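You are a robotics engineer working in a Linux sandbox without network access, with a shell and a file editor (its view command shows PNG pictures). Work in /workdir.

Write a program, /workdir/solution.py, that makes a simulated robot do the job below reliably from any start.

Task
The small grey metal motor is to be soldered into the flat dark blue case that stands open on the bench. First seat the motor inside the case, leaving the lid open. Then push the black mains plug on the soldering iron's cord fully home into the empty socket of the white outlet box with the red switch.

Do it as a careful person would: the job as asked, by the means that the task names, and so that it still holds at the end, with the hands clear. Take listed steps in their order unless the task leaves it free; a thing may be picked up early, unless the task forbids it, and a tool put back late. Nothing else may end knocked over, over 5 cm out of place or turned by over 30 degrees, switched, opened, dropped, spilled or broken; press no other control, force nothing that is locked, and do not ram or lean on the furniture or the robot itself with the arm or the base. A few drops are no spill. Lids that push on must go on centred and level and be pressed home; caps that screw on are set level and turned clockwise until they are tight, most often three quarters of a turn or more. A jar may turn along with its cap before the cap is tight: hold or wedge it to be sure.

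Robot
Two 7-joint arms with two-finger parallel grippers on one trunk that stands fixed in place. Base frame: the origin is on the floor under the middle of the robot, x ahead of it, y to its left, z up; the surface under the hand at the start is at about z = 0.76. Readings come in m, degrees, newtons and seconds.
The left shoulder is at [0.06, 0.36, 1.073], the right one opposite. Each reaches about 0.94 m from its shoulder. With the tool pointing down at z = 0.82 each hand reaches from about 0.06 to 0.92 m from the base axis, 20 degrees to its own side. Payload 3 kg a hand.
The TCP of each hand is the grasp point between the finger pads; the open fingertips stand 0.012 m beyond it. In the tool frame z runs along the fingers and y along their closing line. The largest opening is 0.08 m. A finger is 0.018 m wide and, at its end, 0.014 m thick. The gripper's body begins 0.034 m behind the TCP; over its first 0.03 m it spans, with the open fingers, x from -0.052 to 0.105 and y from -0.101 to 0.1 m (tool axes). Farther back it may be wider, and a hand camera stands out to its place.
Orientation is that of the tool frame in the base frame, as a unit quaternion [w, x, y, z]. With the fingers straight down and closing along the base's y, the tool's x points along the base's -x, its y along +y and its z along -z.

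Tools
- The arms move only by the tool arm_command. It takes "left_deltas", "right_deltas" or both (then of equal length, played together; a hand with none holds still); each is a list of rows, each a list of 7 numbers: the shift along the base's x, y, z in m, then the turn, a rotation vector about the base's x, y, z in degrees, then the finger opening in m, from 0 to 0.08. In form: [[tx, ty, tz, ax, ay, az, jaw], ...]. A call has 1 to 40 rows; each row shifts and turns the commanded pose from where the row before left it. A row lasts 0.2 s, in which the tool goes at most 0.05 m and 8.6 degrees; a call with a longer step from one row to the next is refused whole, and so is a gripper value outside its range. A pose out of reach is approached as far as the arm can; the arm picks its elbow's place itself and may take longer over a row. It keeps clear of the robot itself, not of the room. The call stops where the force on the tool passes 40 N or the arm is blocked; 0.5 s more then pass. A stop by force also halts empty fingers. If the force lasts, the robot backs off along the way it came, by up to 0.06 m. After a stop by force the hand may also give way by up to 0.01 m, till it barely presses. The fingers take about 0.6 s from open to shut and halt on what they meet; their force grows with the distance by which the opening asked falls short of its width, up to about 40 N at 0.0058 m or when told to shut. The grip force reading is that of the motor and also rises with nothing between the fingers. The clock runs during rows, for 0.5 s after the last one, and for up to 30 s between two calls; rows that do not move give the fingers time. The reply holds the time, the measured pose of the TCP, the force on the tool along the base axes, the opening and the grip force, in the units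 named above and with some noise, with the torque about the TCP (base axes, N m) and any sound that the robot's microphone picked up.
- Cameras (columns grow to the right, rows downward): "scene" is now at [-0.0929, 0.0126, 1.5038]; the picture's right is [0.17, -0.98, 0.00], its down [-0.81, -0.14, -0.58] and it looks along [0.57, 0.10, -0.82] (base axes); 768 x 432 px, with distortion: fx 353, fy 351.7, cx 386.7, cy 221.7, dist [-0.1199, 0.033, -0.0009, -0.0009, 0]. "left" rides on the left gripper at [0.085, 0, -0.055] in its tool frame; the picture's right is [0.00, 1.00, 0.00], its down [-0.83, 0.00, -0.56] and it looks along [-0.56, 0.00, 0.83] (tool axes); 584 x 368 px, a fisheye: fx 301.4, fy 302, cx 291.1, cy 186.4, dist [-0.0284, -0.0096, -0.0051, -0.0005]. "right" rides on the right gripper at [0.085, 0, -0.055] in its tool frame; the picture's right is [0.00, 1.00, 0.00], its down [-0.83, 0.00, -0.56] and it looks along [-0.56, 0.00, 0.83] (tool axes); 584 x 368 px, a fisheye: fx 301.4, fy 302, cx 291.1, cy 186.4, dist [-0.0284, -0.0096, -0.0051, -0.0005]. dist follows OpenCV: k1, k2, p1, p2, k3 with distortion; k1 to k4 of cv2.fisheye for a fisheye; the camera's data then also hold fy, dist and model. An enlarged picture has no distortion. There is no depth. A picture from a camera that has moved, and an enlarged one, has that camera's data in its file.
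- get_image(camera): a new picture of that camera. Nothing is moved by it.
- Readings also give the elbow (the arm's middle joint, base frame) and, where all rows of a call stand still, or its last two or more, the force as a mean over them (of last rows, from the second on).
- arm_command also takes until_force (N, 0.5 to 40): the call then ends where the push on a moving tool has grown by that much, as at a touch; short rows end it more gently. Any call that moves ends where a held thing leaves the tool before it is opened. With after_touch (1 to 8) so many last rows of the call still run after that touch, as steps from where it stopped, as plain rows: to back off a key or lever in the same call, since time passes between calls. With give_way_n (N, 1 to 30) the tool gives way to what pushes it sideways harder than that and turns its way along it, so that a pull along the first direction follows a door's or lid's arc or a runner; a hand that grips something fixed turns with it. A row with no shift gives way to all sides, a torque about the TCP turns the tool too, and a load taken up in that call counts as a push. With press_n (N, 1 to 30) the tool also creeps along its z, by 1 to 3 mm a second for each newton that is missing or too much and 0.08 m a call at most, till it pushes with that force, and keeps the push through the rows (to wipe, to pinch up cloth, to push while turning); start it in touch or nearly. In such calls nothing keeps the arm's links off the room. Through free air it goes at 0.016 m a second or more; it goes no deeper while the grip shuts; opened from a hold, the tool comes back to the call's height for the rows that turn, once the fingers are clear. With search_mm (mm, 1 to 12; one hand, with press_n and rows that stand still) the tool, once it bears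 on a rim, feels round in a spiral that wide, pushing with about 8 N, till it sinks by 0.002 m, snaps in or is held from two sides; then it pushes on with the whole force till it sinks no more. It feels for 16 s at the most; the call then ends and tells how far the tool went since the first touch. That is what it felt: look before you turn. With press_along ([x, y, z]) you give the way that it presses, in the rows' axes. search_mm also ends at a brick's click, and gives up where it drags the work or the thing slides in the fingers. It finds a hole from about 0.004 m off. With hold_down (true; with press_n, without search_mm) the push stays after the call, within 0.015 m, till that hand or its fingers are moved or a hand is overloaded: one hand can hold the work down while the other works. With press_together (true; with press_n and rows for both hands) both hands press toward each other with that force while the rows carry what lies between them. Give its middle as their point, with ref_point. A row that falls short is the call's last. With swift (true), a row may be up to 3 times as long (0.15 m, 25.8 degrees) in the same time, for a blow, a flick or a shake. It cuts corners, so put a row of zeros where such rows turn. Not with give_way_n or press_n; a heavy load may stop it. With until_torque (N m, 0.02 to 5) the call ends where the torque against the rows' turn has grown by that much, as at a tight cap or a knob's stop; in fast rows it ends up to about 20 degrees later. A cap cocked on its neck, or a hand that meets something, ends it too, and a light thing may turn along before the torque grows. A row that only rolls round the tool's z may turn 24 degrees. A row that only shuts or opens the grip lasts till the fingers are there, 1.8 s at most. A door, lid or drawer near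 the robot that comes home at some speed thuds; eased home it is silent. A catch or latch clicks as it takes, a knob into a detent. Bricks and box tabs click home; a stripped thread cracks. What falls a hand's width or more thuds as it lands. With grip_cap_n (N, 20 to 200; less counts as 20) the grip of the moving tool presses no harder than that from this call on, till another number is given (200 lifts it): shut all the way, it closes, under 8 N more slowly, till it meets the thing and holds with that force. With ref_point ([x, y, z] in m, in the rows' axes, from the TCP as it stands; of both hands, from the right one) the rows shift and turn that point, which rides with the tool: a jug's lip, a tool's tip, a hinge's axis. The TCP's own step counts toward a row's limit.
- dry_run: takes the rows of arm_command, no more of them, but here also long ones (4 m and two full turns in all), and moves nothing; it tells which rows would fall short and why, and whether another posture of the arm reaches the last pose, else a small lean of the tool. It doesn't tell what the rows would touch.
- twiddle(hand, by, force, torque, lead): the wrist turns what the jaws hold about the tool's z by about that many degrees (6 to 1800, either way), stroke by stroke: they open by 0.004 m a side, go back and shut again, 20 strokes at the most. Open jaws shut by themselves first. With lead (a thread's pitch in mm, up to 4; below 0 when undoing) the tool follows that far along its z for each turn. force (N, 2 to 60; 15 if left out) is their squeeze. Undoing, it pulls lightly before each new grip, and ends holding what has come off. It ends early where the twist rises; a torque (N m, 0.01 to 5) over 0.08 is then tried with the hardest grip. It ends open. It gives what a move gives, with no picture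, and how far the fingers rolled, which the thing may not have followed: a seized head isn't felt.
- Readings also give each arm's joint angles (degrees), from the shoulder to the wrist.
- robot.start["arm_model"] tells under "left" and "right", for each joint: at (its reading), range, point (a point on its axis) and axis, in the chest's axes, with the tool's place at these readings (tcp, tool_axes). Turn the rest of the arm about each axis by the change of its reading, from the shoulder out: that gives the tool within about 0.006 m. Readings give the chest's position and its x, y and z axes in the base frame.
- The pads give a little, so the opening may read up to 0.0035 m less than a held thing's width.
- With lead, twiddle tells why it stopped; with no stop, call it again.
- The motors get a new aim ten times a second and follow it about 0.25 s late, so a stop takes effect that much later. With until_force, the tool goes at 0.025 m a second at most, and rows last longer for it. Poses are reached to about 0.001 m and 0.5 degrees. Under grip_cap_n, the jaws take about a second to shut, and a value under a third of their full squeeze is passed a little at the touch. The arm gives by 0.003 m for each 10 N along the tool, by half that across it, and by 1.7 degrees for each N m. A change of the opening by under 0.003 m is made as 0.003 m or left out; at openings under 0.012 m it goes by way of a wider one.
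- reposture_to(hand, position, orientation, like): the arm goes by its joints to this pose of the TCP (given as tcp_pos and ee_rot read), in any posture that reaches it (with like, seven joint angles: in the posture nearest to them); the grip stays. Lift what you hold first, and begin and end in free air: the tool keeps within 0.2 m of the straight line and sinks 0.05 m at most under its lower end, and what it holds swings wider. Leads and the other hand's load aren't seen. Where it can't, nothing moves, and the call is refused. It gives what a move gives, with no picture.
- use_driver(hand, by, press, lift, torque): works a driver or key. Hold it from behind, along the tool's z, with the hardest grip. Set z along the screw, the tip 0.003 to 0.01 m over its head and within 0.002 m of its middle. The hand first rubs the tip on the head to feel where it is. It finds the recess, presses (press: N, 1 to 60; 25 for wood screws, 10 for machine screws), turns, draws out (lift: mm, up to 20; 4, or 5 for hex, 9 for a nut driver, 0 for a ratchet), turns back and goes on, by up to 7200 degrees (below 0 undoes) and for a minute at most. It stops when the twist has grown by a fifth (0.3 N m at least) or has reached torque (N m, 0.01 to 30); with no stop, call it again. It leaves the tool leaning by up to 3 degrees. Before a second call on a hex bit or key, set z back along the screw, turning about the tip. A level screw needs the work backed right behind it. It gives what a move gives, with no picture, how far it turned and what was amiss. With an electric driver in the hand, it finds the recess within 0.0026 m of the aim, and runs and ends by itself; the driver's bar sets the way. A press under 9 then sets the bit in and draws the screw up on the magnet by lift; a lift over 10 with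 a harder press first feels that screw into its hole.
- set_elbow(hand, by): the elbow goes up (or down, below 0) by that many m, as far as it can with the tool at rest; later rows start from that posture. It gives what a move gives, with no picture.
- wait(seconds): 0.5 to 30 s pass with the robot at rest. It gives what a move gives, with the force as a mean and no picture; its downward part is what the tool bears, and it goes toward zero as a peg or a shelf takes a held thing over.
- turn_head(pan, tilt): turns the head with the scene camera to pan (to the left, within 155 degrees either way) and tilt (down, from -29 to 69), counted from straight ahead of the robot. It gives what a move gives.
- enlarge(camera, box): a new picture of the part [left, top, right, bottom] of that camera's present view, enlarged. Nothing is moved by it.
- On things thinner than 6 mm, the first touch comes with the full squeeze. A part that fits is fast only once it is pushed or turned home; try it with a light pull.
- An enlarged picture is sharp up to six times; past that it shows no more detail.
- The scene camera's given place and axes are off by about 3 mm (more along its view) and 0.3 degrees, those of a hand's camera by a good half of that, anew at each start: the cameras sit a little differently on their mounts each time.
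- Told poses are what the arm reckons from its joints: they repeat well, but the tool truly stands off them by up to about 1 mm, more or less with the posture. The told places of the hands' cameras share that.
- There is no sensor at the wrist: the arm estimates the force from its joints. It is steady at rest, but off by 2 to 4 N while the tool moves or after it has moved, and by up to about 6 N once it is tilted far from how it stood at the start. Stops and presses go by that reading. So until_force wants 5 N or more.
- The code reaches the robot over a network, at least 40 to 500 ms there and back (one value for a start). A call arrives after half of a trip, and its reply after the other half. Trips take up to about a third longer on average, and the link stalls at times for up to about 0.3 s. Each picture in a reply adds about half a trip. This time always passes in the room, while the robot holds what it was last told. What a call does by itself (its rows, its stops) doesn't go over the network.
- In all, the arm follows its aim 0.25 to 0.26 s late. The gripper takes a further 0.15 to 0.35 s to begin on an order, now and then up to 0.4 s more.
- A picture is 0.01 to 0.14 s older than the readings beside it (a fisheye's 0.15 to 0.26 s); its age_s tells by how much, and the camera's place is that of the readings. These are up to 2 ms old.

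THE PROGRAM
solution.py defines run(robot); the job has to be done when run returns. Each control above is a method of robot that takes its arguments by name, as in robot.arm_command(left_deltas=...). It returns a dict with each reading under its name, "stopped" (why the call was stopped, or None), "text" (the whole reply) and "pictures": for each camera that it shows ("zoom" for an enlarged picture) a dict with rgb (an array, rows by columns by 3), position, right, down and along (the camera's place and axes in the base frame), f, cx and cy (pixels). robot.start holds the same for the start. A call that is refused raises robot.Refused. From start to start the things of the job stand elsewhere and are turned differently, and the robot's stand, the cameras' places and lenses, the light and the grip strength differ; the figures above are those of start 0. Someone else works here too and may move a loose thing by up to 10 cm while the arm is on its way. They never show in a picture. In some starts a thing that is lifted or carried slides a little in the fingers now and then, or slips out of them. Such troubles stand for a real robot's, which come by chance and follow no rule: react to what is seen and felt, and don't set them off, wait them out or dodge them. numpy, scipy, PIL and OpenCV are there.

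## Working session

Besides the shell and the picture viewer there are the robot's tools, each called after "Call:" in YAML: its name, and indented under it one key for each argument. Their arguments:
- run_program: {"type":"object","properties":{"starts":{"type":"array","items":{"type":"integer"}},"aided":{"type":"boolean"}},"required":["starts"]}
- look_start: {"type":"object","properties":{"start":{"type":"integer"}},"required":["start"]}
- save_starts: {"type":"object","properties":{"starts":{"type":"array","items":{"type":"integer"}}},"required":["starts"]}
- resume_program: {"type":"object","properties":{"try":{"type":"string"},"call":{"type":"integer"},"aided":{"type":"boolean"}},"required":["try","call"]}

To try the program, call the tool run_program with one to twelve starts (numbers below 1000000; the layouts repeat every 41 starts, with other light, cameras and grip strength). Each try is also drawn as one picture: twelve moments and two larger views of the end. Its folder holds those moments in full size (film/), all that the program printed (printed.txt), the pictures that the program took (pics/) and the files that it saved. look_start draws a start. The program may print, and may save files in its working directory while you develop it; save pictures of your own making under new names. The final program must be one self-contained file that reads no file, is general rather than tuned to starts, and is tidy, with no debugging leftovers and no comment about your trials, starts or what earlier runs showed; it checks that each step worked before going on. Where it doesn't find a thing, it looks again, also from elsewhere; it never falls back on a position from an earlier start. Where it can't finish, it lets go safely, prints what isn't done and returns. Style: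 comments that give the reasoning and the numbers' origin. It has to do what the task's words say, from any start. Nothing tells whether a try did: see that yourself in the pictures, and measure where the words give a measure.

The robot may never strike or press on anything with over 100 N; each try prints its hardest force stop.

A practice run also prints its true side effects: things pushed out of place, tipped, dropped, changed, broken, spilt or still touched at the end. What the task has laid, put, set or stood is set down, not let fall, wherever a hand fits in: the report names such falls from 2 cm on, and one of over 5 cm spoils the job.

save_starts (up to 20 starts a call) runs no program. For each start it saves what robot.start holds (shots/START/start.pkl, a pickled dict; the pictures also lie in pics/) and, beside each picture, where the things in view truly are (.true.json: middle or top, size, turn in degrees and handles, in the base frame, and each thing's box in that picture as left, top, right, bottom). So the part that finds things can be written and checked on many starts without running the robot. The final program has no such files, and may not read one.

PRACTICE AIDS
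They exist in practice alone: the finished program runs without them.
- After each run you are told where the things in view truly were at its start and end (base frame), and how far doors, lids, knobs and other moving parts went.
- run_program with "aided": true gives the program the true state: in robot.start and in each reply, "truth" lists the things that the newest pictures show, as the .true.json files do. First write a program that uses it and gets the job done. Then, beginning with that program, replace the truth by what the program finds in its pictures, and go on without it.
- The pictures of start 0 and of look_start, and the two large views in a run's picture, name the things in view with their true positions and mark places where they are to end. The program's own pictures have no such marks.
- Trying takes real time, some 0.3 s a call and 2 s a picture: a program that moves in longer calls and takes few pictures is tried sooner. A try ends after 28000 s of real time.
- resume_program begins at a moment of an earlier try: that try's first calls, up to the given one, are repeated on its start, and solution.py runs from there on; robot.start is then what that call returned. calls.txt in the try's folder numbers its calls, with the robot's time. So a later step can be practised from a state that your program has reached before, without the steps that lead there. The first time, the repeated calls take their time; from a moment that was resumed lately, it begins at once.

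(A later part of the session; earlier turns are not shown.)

Call:
run_program:
  starts: [92,93,94,95,96,97,98,99,100,101]

```text
start 92: the program ran to its end; ended at 179 s after 136 calls; force stops 0; side effects: none; picture: runs/043_start92/film.png
truly, at the start (base frame, m): small motor middle [0.591, 0.185, 0.77], turned -171.0 degrees; flat bit case middle [0.653, 0.002, 0.768], turned -83.0 degrees; soldering iron plug middle [0.608, 0.13, 0.781], turned 4.0 degrees; socket middle [0.885, 0.04, 0.79], turned -90.0 degrees; blue bottle cap middle [0.75, -0.295, 0.871], turned -90.0 degrees; steel parts dish middle [0.67, -0.18, 0.77], turned -90.0 degrees; white solvent dish middle [0.59, -0.29, 0.777], turned -90.0 degrees; bit case lid middle [0.648, 0.045, 0.816], turned to 95.0 degrees (shut 0.0, open 95.0); alcohol bottle middle [0.75, -0.295, 0.818], turned -90.0 degrees; soldering iron cord middle [0.588, 0.283, 0.765]; spliced stiff wire middle [0.772, -0.194, 0.763], turned -82.0 degrees; large screwdriver middle [0.71, 0.335, 0.771], turned -15.0 degrees; test lamp middle [0.84, -0.145, 0.784], turned -85.0 degrees; nipper handle middle [0.715, 0.34, 0.778], turned to 29.8 degrees (shut 0.0, open 30.0); wire nippers middle [0.708, 0.387, 0.767], turned 5.0 degrees; small screwdriver middle [0.733, 0.292, 0.767], turned -18.0 degrees
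truly, at the end (base frame, m): small motor middle [0.656, -0.008, 0.775], turned 8.0 degrees; flat bit case middle [0.653, 0.002, 0.768], turned -83.0 degrees; soldering iron plug middle [0.885, 0.04, 0.804], turned -90.0 degrees; socket middle [0.885, 0.04, 0.79], turned -90.0 degrees; blue bottle cap middle [0.75, -0.295, 0.871], turned -90.0 degrees; soldering iron cord middle [0.639, 0.269, 0.767]; steel parts dish middle [0.67, -0.18, 0.77], turned -90.0 degrees; large screwdriver middle [0.71, 0.335, 0.771], turned -15.0 degrees; white solvent dish middle [0.59, -0.29, 0.777], turned -90.0 degrees; nipper handle middle [0.716, 0.34, 0.778], turned to 29.8 degrees (shut 0.0, open 30.0); alcohol bottle middle [0.75, -0.295, 0.818], turned -90.0 degrees; bit case lid middle [0.648, 0.045, 0.816], turned to 95.0 degrees (shut 0.0, open 95.0); small screwdriver middle [0.733, 0.292, 0.767], turned -18.0 degrees; spliced stiff wire middle [0.772, -0.194, 0.763], turned -82.0 degrees; wire nippers middle [0.708, 0.387, 0.767], turned 5.0 degrees; red test probe middle [0.77, 0.368, 0.77], turned -138.0 degrees
truly, parts that move: bit case lid turns from 0 (shut) to 95 (open) degrees: 95 at the start, 95 to 95 on the way, 95 at the end; nipper handle turns from 0 (shut) to 30 (open) degrees: 29.8 at the start, 29.8 to 29.8 on the way, 29.8 at the end; tweezer leaf turns from 0 (shut) to 3 (open) degrees: 3.2 at the start, 3.2 to 3.2 on the way, 3.2 at the end; bench outlet switch turns from -12 (shut) to 12 (open) degrees: -12 at the start, -12 to -12 on the way, -12 at the end; stand solder reel turns from -720 (shut) to 720 (open) degrees: 0 at the start, 0 to 0 on the way, 0 at the end; cells drawer slides from 0 (shut) to 105 (open) mm: 0 at the start, 0 to 0 on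 the way, 0 at the end; salvage drawer slides from 0 (shut) to 105 (open) mm: 0 at the start, 0 to 0 on the way, 0 at the end; sleeves drawer slides from 0 (shut) to 105 (open) mm: 0 at the start, 0 to 0 on the way, 0 at the end
Done.

start 93: the program ran to its end; ended at 163 s after 112 calls; force stops 0; side effects: none; picture: runs/043_start93/film.png
truly, at the start (base frame, m): small motor middle [0.377, -0.005, 0.77], turned 73.0 degrees; flat bit case middle [0.638, 0.152, 0.768], turned -91.0 degrees; soldering iron plug middle [0.682, 0.062, 0.781], turned 155.0 degrees; socket middle [0.885, 0.04, 0.79], turned -90.0 degrees; blue bottle cap middle [0.75, -0.295, 0.871], turned -90.0 degrees; alcohol bottle middle [0.75, -0.295, 0.818], turned -90.0 degrees; steel parts dish middle [0.67, -0.18, 0.77], turned -90.0 degrees; spliced stiff wire middle [0.772, -0.194, 0.763], turned -82.0 degrees; white solvent dish middle [0.59, -0.29, 0.777], turned -90.0 degrees; bit case lid middle [0.639, 0.196, 0.816], turned to 95.0 degrees (shut 0.0, open 95.0); test lamp middle [0.84, -0.145, 0.784], turned -85.0 degrees; large screwdriver middle [0.71, 0.335, 0.771], turned -15.0 degrees; soldering iron cord middle [0.611, 0.307, 0.765]; nipper handle middle [0.715, 0.34, 0.778], turned to 29.8 degrees (shut 0.0, open 30.0); small screwdriver middle [0.733, 0.292, 0.767], turned -18.0 degrees; bench outlet switch middle [0.886, -0.026, 0.796], turned to -12.0 degrees (shut -12.0, open 12.0)
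truly, at the end (base frame, m): small motor middle [0.627, 0.143, 0.775], turned 90.0 degrees; flat bit case middle [0.638, 0.152, 0.768], turned -91.0 degrees; soldering iron plug middle [0.885, 0.04, 0.804], turned -90.0 degrees; socket middle [0.885, 0.04, 0.79], turned -90.0 degrees; bit case lid middle [0.639, 0.196, 0.816], turned to 95.0 degrees (shut 0.0, open 95.0); blue bottle cap middle [0.75, -0.295, 0.871], turned -90.0 degrees; soldering iron cord middle [0.641, 0.269, 0.773]; steel parts dish middle [0.67, -0.18, 0.77], turned -90.0 degrees; large screwdriver middle [0.71, 0.335, 0.771], turned -15.0 degrees; white solvent dish middle [0.59, -0.29, 0.777], turned -90.0 degrees; alcohol bottle middle [0.75, -0.295, 0.818], turned -90.0 degrees; nipper handle middle [0.715, 0.34, 0.778], turned to 29.8 degrees (shut 0.0, open 30.0); small screwdriver middle [0.733, 0.292, 0.767], turned -18.0 degrees; spliced stiff wire middle [0.772, -0.194, 0.763], turned -82.0 degrees; wire nippers middle [0.708, 0.387, 0.767], turned 5.0 degrees; red test probe middle [0.77, 0.368, 0.77], turned -137.0 degrees
truly, parts that move: bit case lid turns from 0 (shut) to 95 (open) degrees: 95 at the start, 95 to 95 on the way, 95 at the end; nipper handle turns from 0 (shut) to 30 (open) degrees: 29.8 at the start, 29.8 to 29.8 on the way, 29.8 at the end; bench outlet switch turns from -12 (shut) to 12 (open) degrees: -12 at the start, -12 to -12 on the way, -12 at the end; multimeter dial turns from -150 (shut) to 150 (open) degrees: -60 at the start, -60 to -60 on the way, -60 at the end; iron temperature wheel turns from -125 (shut) to 125 (open) degrees: 25 at the start, 25 to 25 on the way, 25 at the end; tweezer leaf turns from 0 (shut) to 3 (open) degrees: 3.2 at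 the start, 3.2 to 3.2 on the way, 3.2 at the end; stand solder reel turns from -720 (shut) to 720 (open) degrees: 0 at the start, 0 to 0 on the way, 0 at the end; salvage drawer slides from 0 (shut) to 105 (open) mm: 0 at the start, 0 to 0 on the way, 0 at the end
Done.

start 94: the program ran to its end; ended at 282 s after 181 calls; force stops 0; side effects: none; picture: runs/043_start94/film.png
truly, at the start (base frame, m): small motor middle [0.469, 0.207, 0.77], turned -134.0 degrees; flat bit case middle [0.612, -0.053, 0.768], turned 67.0 degrees; soldering iron plug middle [0.742, -0.038, 0.781], turned -68.0 degrees; socket middle [0.885, 0.04, 0.79], turned -90.0 degrees; soldering iron cord middle [0.597, 0.262, 0.765]; bit case lid middle [0.595, -0.094, 0.816], turned to 95.0 degrees (shut 0.0, open 95.0); blue bottle cap middle [0.75, -0.295, 0.871], turned -90.0 degrees; large screwdriver middle [0.71, 0.335, 0.771], turned -15.0 degrees; white solvent dish middle [0.59, -0.29, 0.777], turned -90.0 degrees; steel parts dish middle [0.67, -0.18, 0.77], turned -90.0 degrees; alcohol bottle middle [0.75, -0.295, 0.818], turned -90.0 degrees; nipper handle middle [0.715, 0.34, 0.778], turned to 29.8 degrees (shut 0.0, open 30.0); wire nippers middle [0.708, 0.387, 0.767], turned 5.0 degrees; small screwdriver middle [0.733, 0.292, 0.767], turned -18.0 degrees; spliced stiff wire middle [0.772, -0.194, 0.763], turned -82.0 degrees; red test probe middle [0.77, 0.368, 0.77], turned -137.0 degrees
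truly, at the end (base frame, m): small motor middle [0.617, -0.051, 0.775], turned 67.0 degrees; flat bit case middle [0.612, -0.053, 0.768], turned 67.0 degrees; soldering iron plug middle [0.885, 0.04, 0.804], turned -90.0 degrees; socket middle [0.885, 0.04, 0.79], turned -90.0 degrees; bit case lid middle [0.595, -0.094, 0.816], turned to 95.0 degrees (shut 0.0, open 95.0); blue bottle cap middle [0.75, -0.295, 0.871], turned -90.0 degrees; soldering iron cord middle [0.629, 0.257, 0.768]; steel parts dish middle [0.67, -0.18, 0.77], turned -90.0 degrees; large screwdriver middle [0.71, 0.335, 0.771], turned -15.0 degrees; white solvent dish middle [0.59, -0.29, 0.777], turned -90.0 degrees; nipper handle middle [0.715, 0.34, 0.778], turned to 29.8 degrees (shut 0.0, open 30.0); alcohol bottle middle [0.75, -0.295, 0.818], turned -90.0 degrees; small screwdriver middle [0.733, 0.292, 0.767], turned -18.0 degrees; spliced stiff wire middle [0.772, -0.194, 0.763], turned -82.0 degrees; wire nippers middle [0.708, 0.387, 0.767], turned 5.0 degrees; red test probe middle [0.77, 0.368, 0.77], turned -137.0 degrees
truly, parts that move: bit case lid turns from 0 (shut) to 95 (open) degrees: 95 at the start, 95 to 95 on the way, 95 at the end; nipper handle turns from 0 (shut) to 30 (open) degrees: 29.8 at the start, 29.8 to 29.8 on the way, 29.8 at the end; iron temperature wheel turns from -125 (shut) to 125 (open) degrees: 25 at the start, 25 to 25 on the way, 25 at the end; tweezer leaf turns from 0 (shut) to 3 (open) degrees: 3.2 at the start, 3.2 to 3.2 on the way, 3.2 at the end; bench outlet switch turns from -12 (shut) to 12 (open) degrees: -12 at the start, -12 to -12 on the way, -12 at the end; multimeter dial turns from -150 (shut) to 150 (open) degrees: -60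 at the start, -60 to -60 on the way, -60 at the end; cells drawer slides from 0 (shut) to 105 (open) mm: 0 at the start, 0 to 0 on the way, 0 at the end; capacitors drawer slides from 0 (shut) to 105 (open) mm: 0 at the start, 0 to 0 on the way, 0 at the end
Setback: stopped in row 6 (left hand): the held thing left the tool; the commanded pose is now the measured one
Done.

start 95: the program ran to its end; ended at 281 s after 160 calls; force stops 0; side effects: none; picture: runs/043_start95/film.png
truly, at the start (base frame, m): small motor middle [0.361, 0.098, 0.77], turned 40.0 degrees; flat bit case middle [0.575, 0.021, 0.768], turned 64.0 degrees; soldering iron plug middle [0.692, 0.072, 0.781], turned 76.0 degrees; socket middle [0.885, 0.04, 0.79], turned -90.0 degrees; blue bottle cap middle [0.75, -0.295, 0.871], turned -90.0 degrees; steel parts dish middle [0.67, -0.18, 0.77], turned -90.0 degrees; alcohol bottle middle [0.75, -0.295, 0.818], turned -90.0 degrees; white solvent dish middle [0.59, -0.29, 0.777], turned -90.0 degrees; bit case lid middle [0.556, -0.019, 0.816], turned to 95.0 degrees (shut 0.0, open 95.0); spliced stiff wire middle [0.772, -0.194, 0.763], turned -82.0 degrees; soldering iron cord middle [0.614, 0.295, 0.765]; large screwdriver middle [0.71, 0.335, 0.771], turned -15.0 degrees; test lamp middle [0.84, -0.145, 0.784], turned -85.0 degrees; nipper handle middle [0.715, 0.34, 0.778], turned to 29.8 degrees (shut 0.0, open 30.0); wire nippers middle [0.708, 0.387, 0.767], turned 5.0 degrees; small screwdriver middle [0.733, 0.292, 0.767], turned -18.0 degrees
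truly, at the end (base frame, m): small motor middle [0.575, 0.024, 0.774], turned -116.0 degrees; flat bit case middle [0.575, 0.021, 0.768], turned 64.0 degrees; soldering iron plug middle [0.885, 0.04, 0.804], turned -90.0 degrees; socket middle [0.885, 0.04, 0.79], turned -90.0 degrees; blue bottle cap middle [0.75, -0.295, 0.871], turned -90.0 degrees; bit case lid middle [0.556, -0.019, 0.816], turned to 95.0 degrees (shut 0.0, open 95.0); soldering iron cord middle [0.629, 0.261, 0.768]; steel parts dish middle [0.67, -0.18, 0.77], turned -90.0 degrees; large screwdriver middle [0.71, 0.335, 0.771], turned -15.0 degrees; white solvent dish middle [0.59, -0.29, 0.777], turned -90.0 degrees; nipper handle middle [0.715, 0.34, 0.778], turned to 29.8 degrees (shut 0.0, open 30.0); alcohol bottle middle [0.75, -0.295, 0.818], turned -90.0 degrees; small screwdriver middle [0.733, 0.292, 0.767], turned -18.0 degrees; spliced stiff wire middle [0.772, -0.194, 0.763], turned -82.0 degrees; wire nippers middle [0.708, 0.387, 0.767], turned 5.0 degrees; red test probe middle [0.77, 0.368, 0.77], turned -137.0 degrees
truly, parts that move: bit case lid turns from 0 (shut) to 95 (open) degrees: 95 at the start, 95 to 95 on the way, 95 at the end; nipper handle turns from 0 (shut) to 30 (open) degrees: 29.8 at the start, 29.8 to 29.8 on the way, 29.8 at the end; tweezer leaf turns from 0 (shut) to 3 (open) degrees: 3.2 at the start, 3.2 to 3.2 on the way, 3.2 at the end; bench outlet switch turns from -12 (shut) to 12 (open) degrees: -12 at the start, -12 to -12 on the way, -12 at the end; stand solder reel turns from -720 (shut) to 720 (open) degrees: 0 at the start, 0 to 0 on the way, 0 at the end; salvage drawer slides from 0 (shut) to 105 (open) mm: 0 at the start, 0 to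 0 on the way, 0 at the end; sleeves drawer slides from 0 (shut) to 105 (open) mm: 0 at the start, 0 to 0 on the way, 0 at the end; cells drawer slides from 0 (shut) to 105 (open) mm: 0 at the start, 0 to 0 on the way, 0 at the end
Setback: stopped in row 11 (left hand): the held thing left the tool; the commanded pose is now the measured one
Done.

start 96: the program ran to its end; ended at 220 s after 140 calls; force stops 0; side effects: none; picture: runs/043_start96/film.png
truly, at the start (base frame, m): small motor middle [0.374, 0.117, 0.77], turned -155.0 degrees; flat bit case middle [0.675, -0.202, 0.768], turned -128.0 degrees; soldering iron plug middle [0.688, -0.067, 0.781], turned 179.0 degrees; socket middle [0.885, -0.16, 0.79], turned -90.0 degrees; white solvent dish middle [0.59, -0.49, 0.777], turned -90.0 degrees; steel parts dish middle [0.67, -0.38, 0.77], turned -90.0 degrees; large screwdriver middle [0.71, 0.135, 0.771], turned -15.0 degrees; soldering iron cord middle [0.601, 0.102, 0.764]; blue bottle cap middle [0.75, -0.495, 0.871], turned -90.0 degrees; bit case lid middle [0.702, -0.167, 0.816], turned to 95.0 degrees (shut 0.0, open 95.0); nipper handle middle [0.715, 0.14, 0.778], turned to 29.8 degrees (shut 0.0, open 30.0); alcohol bottle middle [0.75, -0.495, 0.818], turned -90.0 degrees; wire nippers middle [0.708, 0.187, 0.767], turned 5.0 degrees; small screwdriver middle [0.733, 0.092, 0.767], turned -18.0 degrees; spliced stiff wire middle [0.772, -0.394, 0.763], turned -82.0 degrees; red test probe middle [0.77, 0.169, 0.77], turned -137.0 degrees
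truly, at the end (base frame, m): small motor middle [0.674, -0.206, 0.775], turned -128.0 degrees; flat bit case middle [0.675, -0.202, 0.768], turned -128.0 degrees; soldering iron plug middle [0.885, -0.16, 0.804], turned -90.0 degrees; socket middle [0.885, -0.16, 0.79], turned -90.0 degrees; blue bottle cap middle [0.75, -0.495, 0.871], turned -90.0 degrees; soldering iron cord middle [0.641, 0.08, 0.766]; steel parts dish middle [0.67, -0.38, 0.77], turned -90.0 degrees; large screwdriver middle [0.71, 0.135, 0.771], turned -15.0 degrees; white solvent dish middle [0.59, -0.49, 0.777], turned -90.0 degrees; nipper handle middle [0.715, 0.14, 0.778], turned to 29.8 degrees (shut 0.0, open 30.0); alcohol bottle middle [0.75, -0.495, 0.818], turned -90.0 degrees; small screwdriver middle [0.733, 0.092, 0.767], turned -18.0 degrees; bit case lid middle [0.702, -0.167, 0.816], turned to 95.0 degrees (shut 0.0, open 95.0); wire nippers middle [0.708, 0.187, 0.767], turned 5.0 degrees; spliced stiff wire middle [0.772, -0.394, 0.763], turned -82.0 degrees; red test probe middle [0.77, 0.169, 0.77], turned -137.0 degrees
truly, parts that move: bit case lid turns from 0 (shut) to 95 (open) degrees: 95 at the start, 95 to 95 on the way, 95 at the end; nipper handle turns from 0 (shut) to 30 (open) degrees: 29.8 at the start, 29.8 to 29.8 on the way, 29.8 at the end; iron temperature wheel turns from -125 (shut) to 125 (open) degrees: 25 at the start, 25 to 25 on the way, 25 at the end; bench outlet switch turns from -12 (shut) to 12 (open) degrees: -12 at the start, -12 to -12 on the way, -12 at the end; tweezer leaf turns from 0 (shut) to 3 (open) degrees: 3.2 at the start, 3.2 to 3.2 on the way, 3.2 at the end; stand solder reel turns from -720 (shut) to 720 (open) degrees: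 0 at the start, 0 to 0 on the way, 0 at the end; parts box lid turns from 0 (shut) to 110 (open) degrees: 91 at the start, 91 to 91 on the way, 91 at the end
Setback: the motor isn't where it was
Done.

start 97: the program ran to its end; ended at 380 s after 252 calls; force stops 0; side effects: none; picture: runs/043_start97/film.png
truly, at the start (base frame, m): small motor middle [0.348, 0.189, 0.77], turned -104.0 degrees; flat bit case middle [0.645, -0.104, 0.768], turned -119.0 degrees; soldering iron plug middle [0.718, 0.007, 0.781], turned 126.0 degrees; socket middle [0.885, -0.06, 0.79], turned -90.0 degrees; blue bottle cap middle [0.75, -0.395, 0.871], turned -90.0 degrees; white solvent dish middle [0.59, -0.39, 0.777], turned -90.0 degrees; large screwdriver middle [0.71, 0.235, 0.771], turned -15.0 degrees; steel parts dish middle [0.67, -0.28, 0.77], turned -90.0 degrees; soldering iron cord middle [0.613, 0.195, 0.764]; alcohol bottle middle [0.75, -0.395, 0.818], turned -90.0 degrees; nipper handle middle [0.715, 0.24, 0.778], turned to 29.8 degrees (shut 0.0, open 30.0); wire nippers middle [0.708, 0.287, 0.767], turned 5.0 degrees; bit case lid middle [0.666, -0.066, 0.816], turned to 95.0 degrees (shut 0.0, open 95.0); small screwdriver middle [0.733, 0.192, 0.767], turned -18.0 degrees; spliced stiff wire middle [0.772, -0.294, 0.763], turned -82.0 degrees; red test probe middle [0.77, 0.269, 0.77], turned -137.0 degrees
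truly, at the end (base frame, m): small motor middle [0.636, -0.105, 0.774], turned -117.0 degrees; flat bit case middle [0.645, -0.104, 0.768], turned -119.0 degrees; soldering iron plug middle [0.885, -0.06, 0.804], turned -90.0 degrees; socket middle [0.885, -0.06, 0.79], turned -90.0 degrees; blue bottle cap middle [0.75, -0.395, 0.871], turned -90.0 degrees; soldering iron cord middle [0.647, 0.169, 0.771]; steel parts dish middle [0.67, -0.28, 0.77], turned -90.0 degrees; large screwdriver middle [0.71, 0.235, 0.771], turned -15.0 degrees; white solvent dish middle [0.59, -0.39, 0.777], turned -90.0 degrees; nipper handle middle [0.715, 0.24, 0.778], turned to 29.8 degrees (shut 0.0, open 30.0); alcohol bottle middle [0.75, -0.395, 0.818], turned -90.0 degrees; small screwdriver middle [0.733, 0.192, 0.767], turned -18.0 degrees; bit case lid middle [0.666, -0.066, 0.816], turned to 95.0 degrees (shut 0.0, open 95.0); wire nippers middle [0.708, 0.287, 0.767], turned 5.0 degrees; spliced stiff wire middle [0.772, -0.294, 0.763], turned -82.0 degrees; red test probe middle [0.77, 0.269, 0.77], turned -137.0 degrees
truly, parts that move: nipper handle turns from 0 (shut) to 30 (open) degrees: 29.8 at the start, 29.8 to 29.8 on the way, 29.8 at the end; bit case lid turns from 0 (shut) to 95 (open) degrees: 95 at the start, 95 to 95 on the way, 95 at the end; iron temperature wheel turns from -125 (shut) to 125 (open) degrees: 25 at the start, 25 to 25 on the way, 25 at the end; bench outlet switch turns from -12 (shut) to 12 (open) degrees: -12 at the start, -12 to -12 on the way, -12 at the end; tweezer leaf turns from 0 (shut) to 3 (open) degrees: 3.2 at the start, 3.2 to 3.2 on the way, 3.2 at the end; stand solder reel turns from -720 (shut) to 720 (open) degrees: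 0 at the start, 0 to 0 on the way, 0 at the end; parts box lid turns from 0 (shut) to 110 (open) degrees: 91 at the start, 91 to 91 on the way, 91 at the end
Setback: stopped in row 10 (left hand): the held thing left the tool; the commanded pose is now the measured one
Setback: stopped in row 5 (right hand): the held thing left the tool; the commanded pose is now the measured one
Done.

start 98: the program ran to its end; ended at 168 s after 111 calls; force stops 0; side effects: none; picture: runs/043_start98/film.png
truly, at the start (base frame, m): small motor middle [0.475, 0.012, 0.77], turned 158.0 degrees; flat bit case middle [0.628, 0.019, 0.768], turned -53.0 degrees; soldering iron plug middle [0.552, 0.2, 0.781], turned 5.0 degrees; socket middle [0.885, 0.09, 0.79], turned -90.0 degrees; blue bottle cap middle [0.75, -0.245, 0.871], turned -90.0 degrees; alcohol bottle middle [0.75, -0.245, 0.818], turned -90.0 degrees; white solvent dish middle [0.59, -0.24, 0.777], turned -90.0 degrees; steel parts dish middle [0.67, -0.13, 0.77], turned -90.0 degrees; spliced stiff wire middle [0.772, -0.144, 0.763], turned -82.0 degrees; bit case lid middle [0.601, 0.054, 0.816], turned to 95.0 degrees (shut 0.0, open 95.0); soldering iron cord middle [0.574, 0.333, 0.765]; test lamp middle [0.84, -0.095, 0.784], turned -85.0 degrees; large screwdriver middle [0.71, 0.385, 0.771], turned -15.0 degrees; bench outlet switch middle [0.886, 0.024, 0.796], turned to -12.0 degrees (shut -12.0, open 12.0); nipper handle middle [0.716, 0.39, 0.778], turned to 29.8 degrees (shut 0.0, open 30.0); small screwdriver middle [0.733, 0.342, 0.767], turned -18.0 degrees
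truly, at the end (base frame, m): small motor middle [0.639, 0.008, 0.775], turned -52.0 degrees; flat bit case middle [0.628, 0.019, 0.768], turned -53.0 degrees; soldering iron plug middle [0.885, 0.09, 0.804], turned -90.0 degrees; socket middle [0.885, 0.09, 0.79], turned -90.0 degrees; blue bottle cap middle [0.75, -0.245, 0.871], turned -90.0 degrees; soldering iron cord middle [0.616, 0.318, 0.769]; bit case lid middle [0.601, 0.054, 0.816], turned to 95.0 degrees (shut 0.0, open 95.0); steel parts dish middle [0.67, -0.13, 0.77], turned -90.0 degrees; large screwdriver middle [0.71, 0.385, 0.771], turned -15.0 degrees; white solvent dish middle [0.59, -0.24, 0.777], turned -90.0 degrees; nipper handle middle [0.716, 0.39, 0.778], turned to 29.8 degrees (shut 0.0, open 30.0); alcohol bottle middle [0.75, -0.245, 0.818], turned -90.0 degrees; small screwdriver middle [0.733, 0.342, 0.767], turned -18.0 degrees; spliced stiff wire middle [0.772, -0.144, 0.763], turned -82.0 degrees; wire nippers middle [0.708, 0.437, 0.767], turned 5.0 degrees; red test probe middle [0.77, 0.418, 0.77], turned -137.0 degrees
truly, parts that move: bit case lid turns from 0 (shut) to 95 (open) degrees: 95 at the start, 95 to 95 on the way, 95 at the end; bench outlet switch turns from -12 (shut) to 12 (open) degrees: -12 at the start, -12 to -12 on the way, -12 at the end; nipper handle turns from 0 (shut) to 30 (open) degrees: 29.8 at the start, 29.8 to 29.8 on the way, 29.8 at the end; stand solder reel turns from -720 (shut) to 720 (open) degrees: 0 at the start, 0 to 0 on the way, 0 at the end; cells drawer slides from 0 (shut) to 105 (open) mm: 0 at the start, 0 to 0 on the way, 0 at the end; salvage drawer slides from 0 (shut) to 105 (open) mm: 0 at the start, 0 to 0 on the way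, 0 at the end; sleeves drawer slides from 0 (shut) to 105 (open) mm: 0 at the start, 0 to 0 on the way, 0 at the end; resistors drawer slides from 0 (shut) to 105 (open) mm: 0 at the start, 0 to 0 on the way, 0 at the end
Done.

start 99: the program ran to its end; ended at 195 s after 142 calls; force stops 0; side effects: none; picture: runs/043_start99/film.png
truly, at the start (base frame, m): small motor middle [0.415, 0.155, 0.77], turned -146.0 degrees; flat bit case middle [0.742, -0.155, 0.768], turned 168.0 degrees; soldering iron plug middle [0.616, -0.067, 0.781], turned 108.0 degrees; socket middle [0.935, -0.11, 0.79], turned -90.0 degrees; large screwdriver middle [0.76, 0.185, 0.771], turned -15.0 degrees; soldering iron cord middle [0.642, 0.14, 0.765]; nipper handle middle [0.765, 0.19, 0.778], turned to 29.8 degrees (shut 0.0, open 30.0); wire nippers middle [0.758, 0.237, 0.767], turned 5.0 degrees; small screwdriver middle [0.783, 0.142, 0.767], turned -18.0 degrees; black test probe middle [0.809, 0.289, 0.766], turned 10.0 degrees; black meter lead middle [0.723, 0.381, 0.763]; red test probe middle [0.82, 0.219, 0.77], turned -137.0 degrees; tweezer leaf middle [0.752, 0.38, 0.769], turned to 3.2 degrees (shut 0.0, open 3.0); red meter plug middle [0.83, 0.342, 0.793], turned -87.0 degrees; curved tweezers middle [0.756, 0.382, 0.765], turned 46.0 degrees; blue bottle cap middle [0.8, -0.445, 0.871], turned -90.0 degrees
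truly, at the end (base frame, m): small motor middle [0.733, -0.154, 0.774], turned 167.0 degrees; flat bit case middle [0.742, -0.155, 0.768], turned 168.0 degrees; soldering iron plug middle [0.935, -0.11, 0.804], turned -90.0 degrees; socket middle [0.935, -0.11, 0.79], turned -90.0 degrees; blue bottle cap middle [0.8, -0.445, 0.871], turned -90.0 degrees; soldering iron cord middle [0.673, 0.137, 0.768]; steel parts dish middle [0.72, -0.33, 0.77], turned -90.0 degrees; large screwdriver middle [0.76, 0.185, 0.771], turned -15.0 degrees; white solvent dish middle [0.64, -0.44, 0.777], turned -90.0 degrees; nipper handle middle [0.765, 0.19, 0.778], turned to 29.8 degrees (shut 0.0, open 30.0); alcohol bottle middle [0.8, -0.445, 0.818], turned -90.0 degrees; bit case lid middle [0.785, -0.165, 0.816], turned to 95.0 degrees (shut 0.0, open 95.0); small screwdriver middle [0.783, 0.142, 0.767], turned -18.0 degrees; spliced stiff wire middle [0.822, -0.344, 0.763], turned -82.0 degrees; wire nippers middle [0.758, 0.237, 0.767], turned 5.0 degrees; red test probe middle [0.82, 0.219, 0.77], turned -137.0 degrees
truly, parts that move: nipper handle turns from 0 (shut) to 30 (open) degrees: 29.8 at the start, 29.8 to 29.8 on the way, 29.8 at the end; tweezer leaf turns from 0 (shut) to 3 (open) degrees: 3.2 at the start, 3.2 to 3.2 on the way, 3.2 at the end; bit case lid turns from 0 (shut) to 95 (open) degrees: 95 at the start, 95 to 95 on the way, 95 at the end; bench outlet switch turns from -12 (shut) to 12 (open) degrees: -12 at the start, -12 to -12 on the way, -12 at the end; stand solder reel turns from -720 (shut) to 720 (open) degrees: 0 at the start, 0 to 0 on the way, 0 at the end; parts box lid turns from 0 (shut) to 110 (open) degrees: 91 at the start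, 91 to 91 on the way, 91 at the end
Setback: the motor isn't where it was
Done.

start 100: the program ran to its end; ended at 257 s after 177 calls; force stops 0; side effects: none; picture: runs/043_start100/film.png
truly, at the start (base frame, m): small motor middle [0.309, -0.006, 0.77], turned -107.0 degrees; flat bit case middle [0.665, 0.032, 0.768], turned -177.0 degrees; soldering iron plug middle [0.636, 0.186, 0.781], turned 78.0 degrees; socket middle [0.885, 0.04, 0.79], turned -90.0 degrees; blue bottle cap middle [0.75, -0.295, 0.871], turned -90.0 degrees; soldering iron cord middle [0.609, 0.314, 0.765]; large screwdriver middle [0.71, 0.335, 0.771], turned -15.0 degrees; alcohol bottle middle [0.75, -0.295, 0.818], turned -90.0 degrees; steel parts dish middle [0.67, -0.18, 0.77], turned -90.0 degrees; spliced stiff wire middle [0.772, -0.194, 0.763], turned -82.0 degrees; bit case lid middle [0.709, 0.034, 0.816], turned to 95.0 degrees (shut 0.0, open 95.0); white solvent dish middle [0.59, -0.29, 0.777], turned -90.0 degrees; nipper handle middle [0.715, 0.34, 0.778], turned to 29.8 degrees (shut 0.0, open 30.0); test lamp middle [0.84, -0.145, 0.784], turned -85.0 degrees; wire nippers middle [0.708, 0.387, 0.767], turned 5.0 degrees; small screwdriver middle [0.733, 0.292, 0.767], turned -18.0 degrees
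truly, at the end (base frame, m): small motor middle [0.67, 0.03, 0.775], turned 3.0 degrees; flat bit case middle [0.669, 0.032, 0.768], turned -177.0 degrees; soldering iron plug middle [0.885, 0.04, 0.804], turned -90.0 degrees; socket middle [0.885, 0.04, 0.79], turned -90.0 degrees; blue bottle cap middle [0.75, -0.295, 0.871], turned -90.0 degrees; soldering iron cord middle [0.637, 0.26, 0.771]; steel parts dish middle [0.67, -0.18, 0.77], turned -90.0 degrees; large screwdriver middle [0.71, 0.335, 0.771], turned -15.0 degrees; white solvent dish middle [0.59, -0.29, 0.777], turned -90.0 degrees; nipper handle middle [0.716, 0.34, 0.778], turned to 29.8 degrees (shut 0.0, open 30.0); alcohol bottle middle [0.75, -0.295, 0.818], turned -90.0 degrees; small screwdriver middle [0.733, 0.292, 0.767], turned -18.0 degrees; bit case lid middle [0.713, 0.034, 0.816], turned to 95.0 degrees (shut 0.0, open 95.0); spliced stiff wire middle [0.772, -0.194, 0.763], turned -82.0 degrees; wire nippers middle [0.708, 0.387, 0.767], turned 5.0 degrees; red test probe middle [0.77, 0.368, 0.77], turned -138.0 degrees
truly, parts that move: bit case lid turns from 0 (shut) to 95 (open) degrees: 95 at the start, 85.1 to 95 on the way, 95 at the end; nipper handle turns from 0 (shut) to 30 (open) degrees: 29.8 at the start, 29.8 to 29.8 on the way, 29.8 at the end; tweezer leaf turns from 0 (shut) to 3 (open) degrees: 3.2 at the start, 3.2 to 3.2 on the way, 3.2 at the end; bench outlet switch turns from -12 (shut) to 12 (open) degrees: -12 at the start, -12 to -12 on the way, -12 at the end; stand solder reel turns from -720 (shut) to 720 (open) degrees: 0 at the start, 0 to 0 on the way, 0 at the end; salvage drawer slides from 0 (shut) to 105 (open) mm: 0 at the start, 0 to 0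 on the way, 0 at the end; cells drawer slides from 0 (shut) to 105 (open) mm: 0 at the start, 0 to 0 on the way, 0 at the end; resistors drawer slides from 0 (shut) to 105 (open) mm: 0 at the start, 0 to 0 on the way, 0 at the end
Setback: the motor isn't where it was
Done.

start 101: the program ran to its end; ended at 290 s after 178 calls; force stops 0; side effects: none; picture: runs/043_start101/film.png
truly, at the start (base frame, m): small motor middle [0.446, -0.125, 0.77], turned -29.0 degrees; flat bit case middle [0.551, -0.096, 0.768], turned -116.0 degrees; soldering iron plug middle [0.692, -0.075, 0.781], turned 44.0 degrees; socket middle [0.885, -0.01, 0.79], turned -90.0 degrees; blue bottle cap middle [0.75, -0.345, 0.871], turned -90.0 degrees; white solvent dish middle [0.59, -0.34, 0.777], turned -90.0 degrees; bit case lid middle [0.57, -0.057, 0.816], turned to 95.0 degrees (shut 0.0, open 95.0); alcohol bottle middle [0.75, -0.345, 0.818], turned -90.0 degrees; soldering iron cord middle [0.605, 0.193, 0.764]; steel parts dish middle [0.67, -0.23, 0.77], turned -90.0 degrees; large screwdriver middle [0.71, 0.285, 0.771], turned -15.0 degrees; spliced stiff wire middle [0.772, -0.244, 0.763], turned -82.0 degrees; small screwdriver middle [0.733, 0.242, 0.767], turned -18.0 degrees; nipper handle middle [0.715, 0.29, 0.778], turned to 29.8 degrees (shut 0.0, open 30.0); wire nippers middle [0.708, 0.337, 0.767], turned 5.0 degrees
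truly, at the end (base frame, m): small motor middle [0.547, -0.103, 0.774], turned -116.0 degrees; flat bit case middle [0.551, -0.096, 0.768], turned -116.0 degrees; soldering iron plug middle [0.885, -0.01, 0.804], turned -90.0 degrees; socket middle [0.885, -0.01, 0.79], turned -90.0 degrees; blue bottle cap middle [0.75, -0.345, 0.871], turned -90.0 degrees; soldering iron cord middle [0.647, 0.197, 0.769]; bit case lid middle [0.57, -0.057, 0.816], turned to 95.0 degrees (shut 0.0, open 95.0); steel parts dish middle [0.67, -0.23, 0.77], turned -90.0 degrees; large screwdriver middle [0.71, 0.285, 0.771], turned -15.0 degrees; white solvent dish middle [0.59, -0.34, 0.777], turned -90.0 degrees; nipper handle middle [0.715, 0.29, 0.778], turned to 29.8 degrees (shut 0.0, open 30.0); alcohol bottle middle [0.75, -0.345, 0.818], turned -90.0 degrees; small screwdriver middle [0.733, 0.242, 0.767], turned -18.0 degrees; wire nippers middle [0.708, 0.337, 0.767], turned 5.0 degrees; spliced stiff wire middle [0.772, -0.244, 0.763], turned -82.0 degrees; red test probe middle [0.77, 0.318, 0.77], turned -138.0 degrees
truly, parts that move: bit case lid turns from 0 (shut) to 95 (open) degrees: 95 at the start, 95 to 95 on the way, 95 at the end; nipper handle turns from 0 (shut) to 30 (open) degrees: 29.8 at the start, 29.8 to 29.8 on the way, 29.8 at the end; iron temperature wheel turns from -125 (shut) to 125 (open) degrees: 25 at the start, 25 to 25 on the way, 25 at the end; bench outlet switch turns from -12 (shut) to 12 (open) degrees: -12 at the start, -12 to -12 on the way, -12 at the end; parts box lid turns from 0 (shut) to 110 (open) degrees: 91 at the start, 91 to 91 on the way, 91 at the end; stand solder reel turns from -720 (shut) to 720 (open) degrees: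 0 at the start, 0 to 0 on the way, 0 at the end
Setback: the motor isn't where it was
Setback: stopped in row 3 (right hand): the held thing left the tool; the commanded pose is now the measured one
Done.
```

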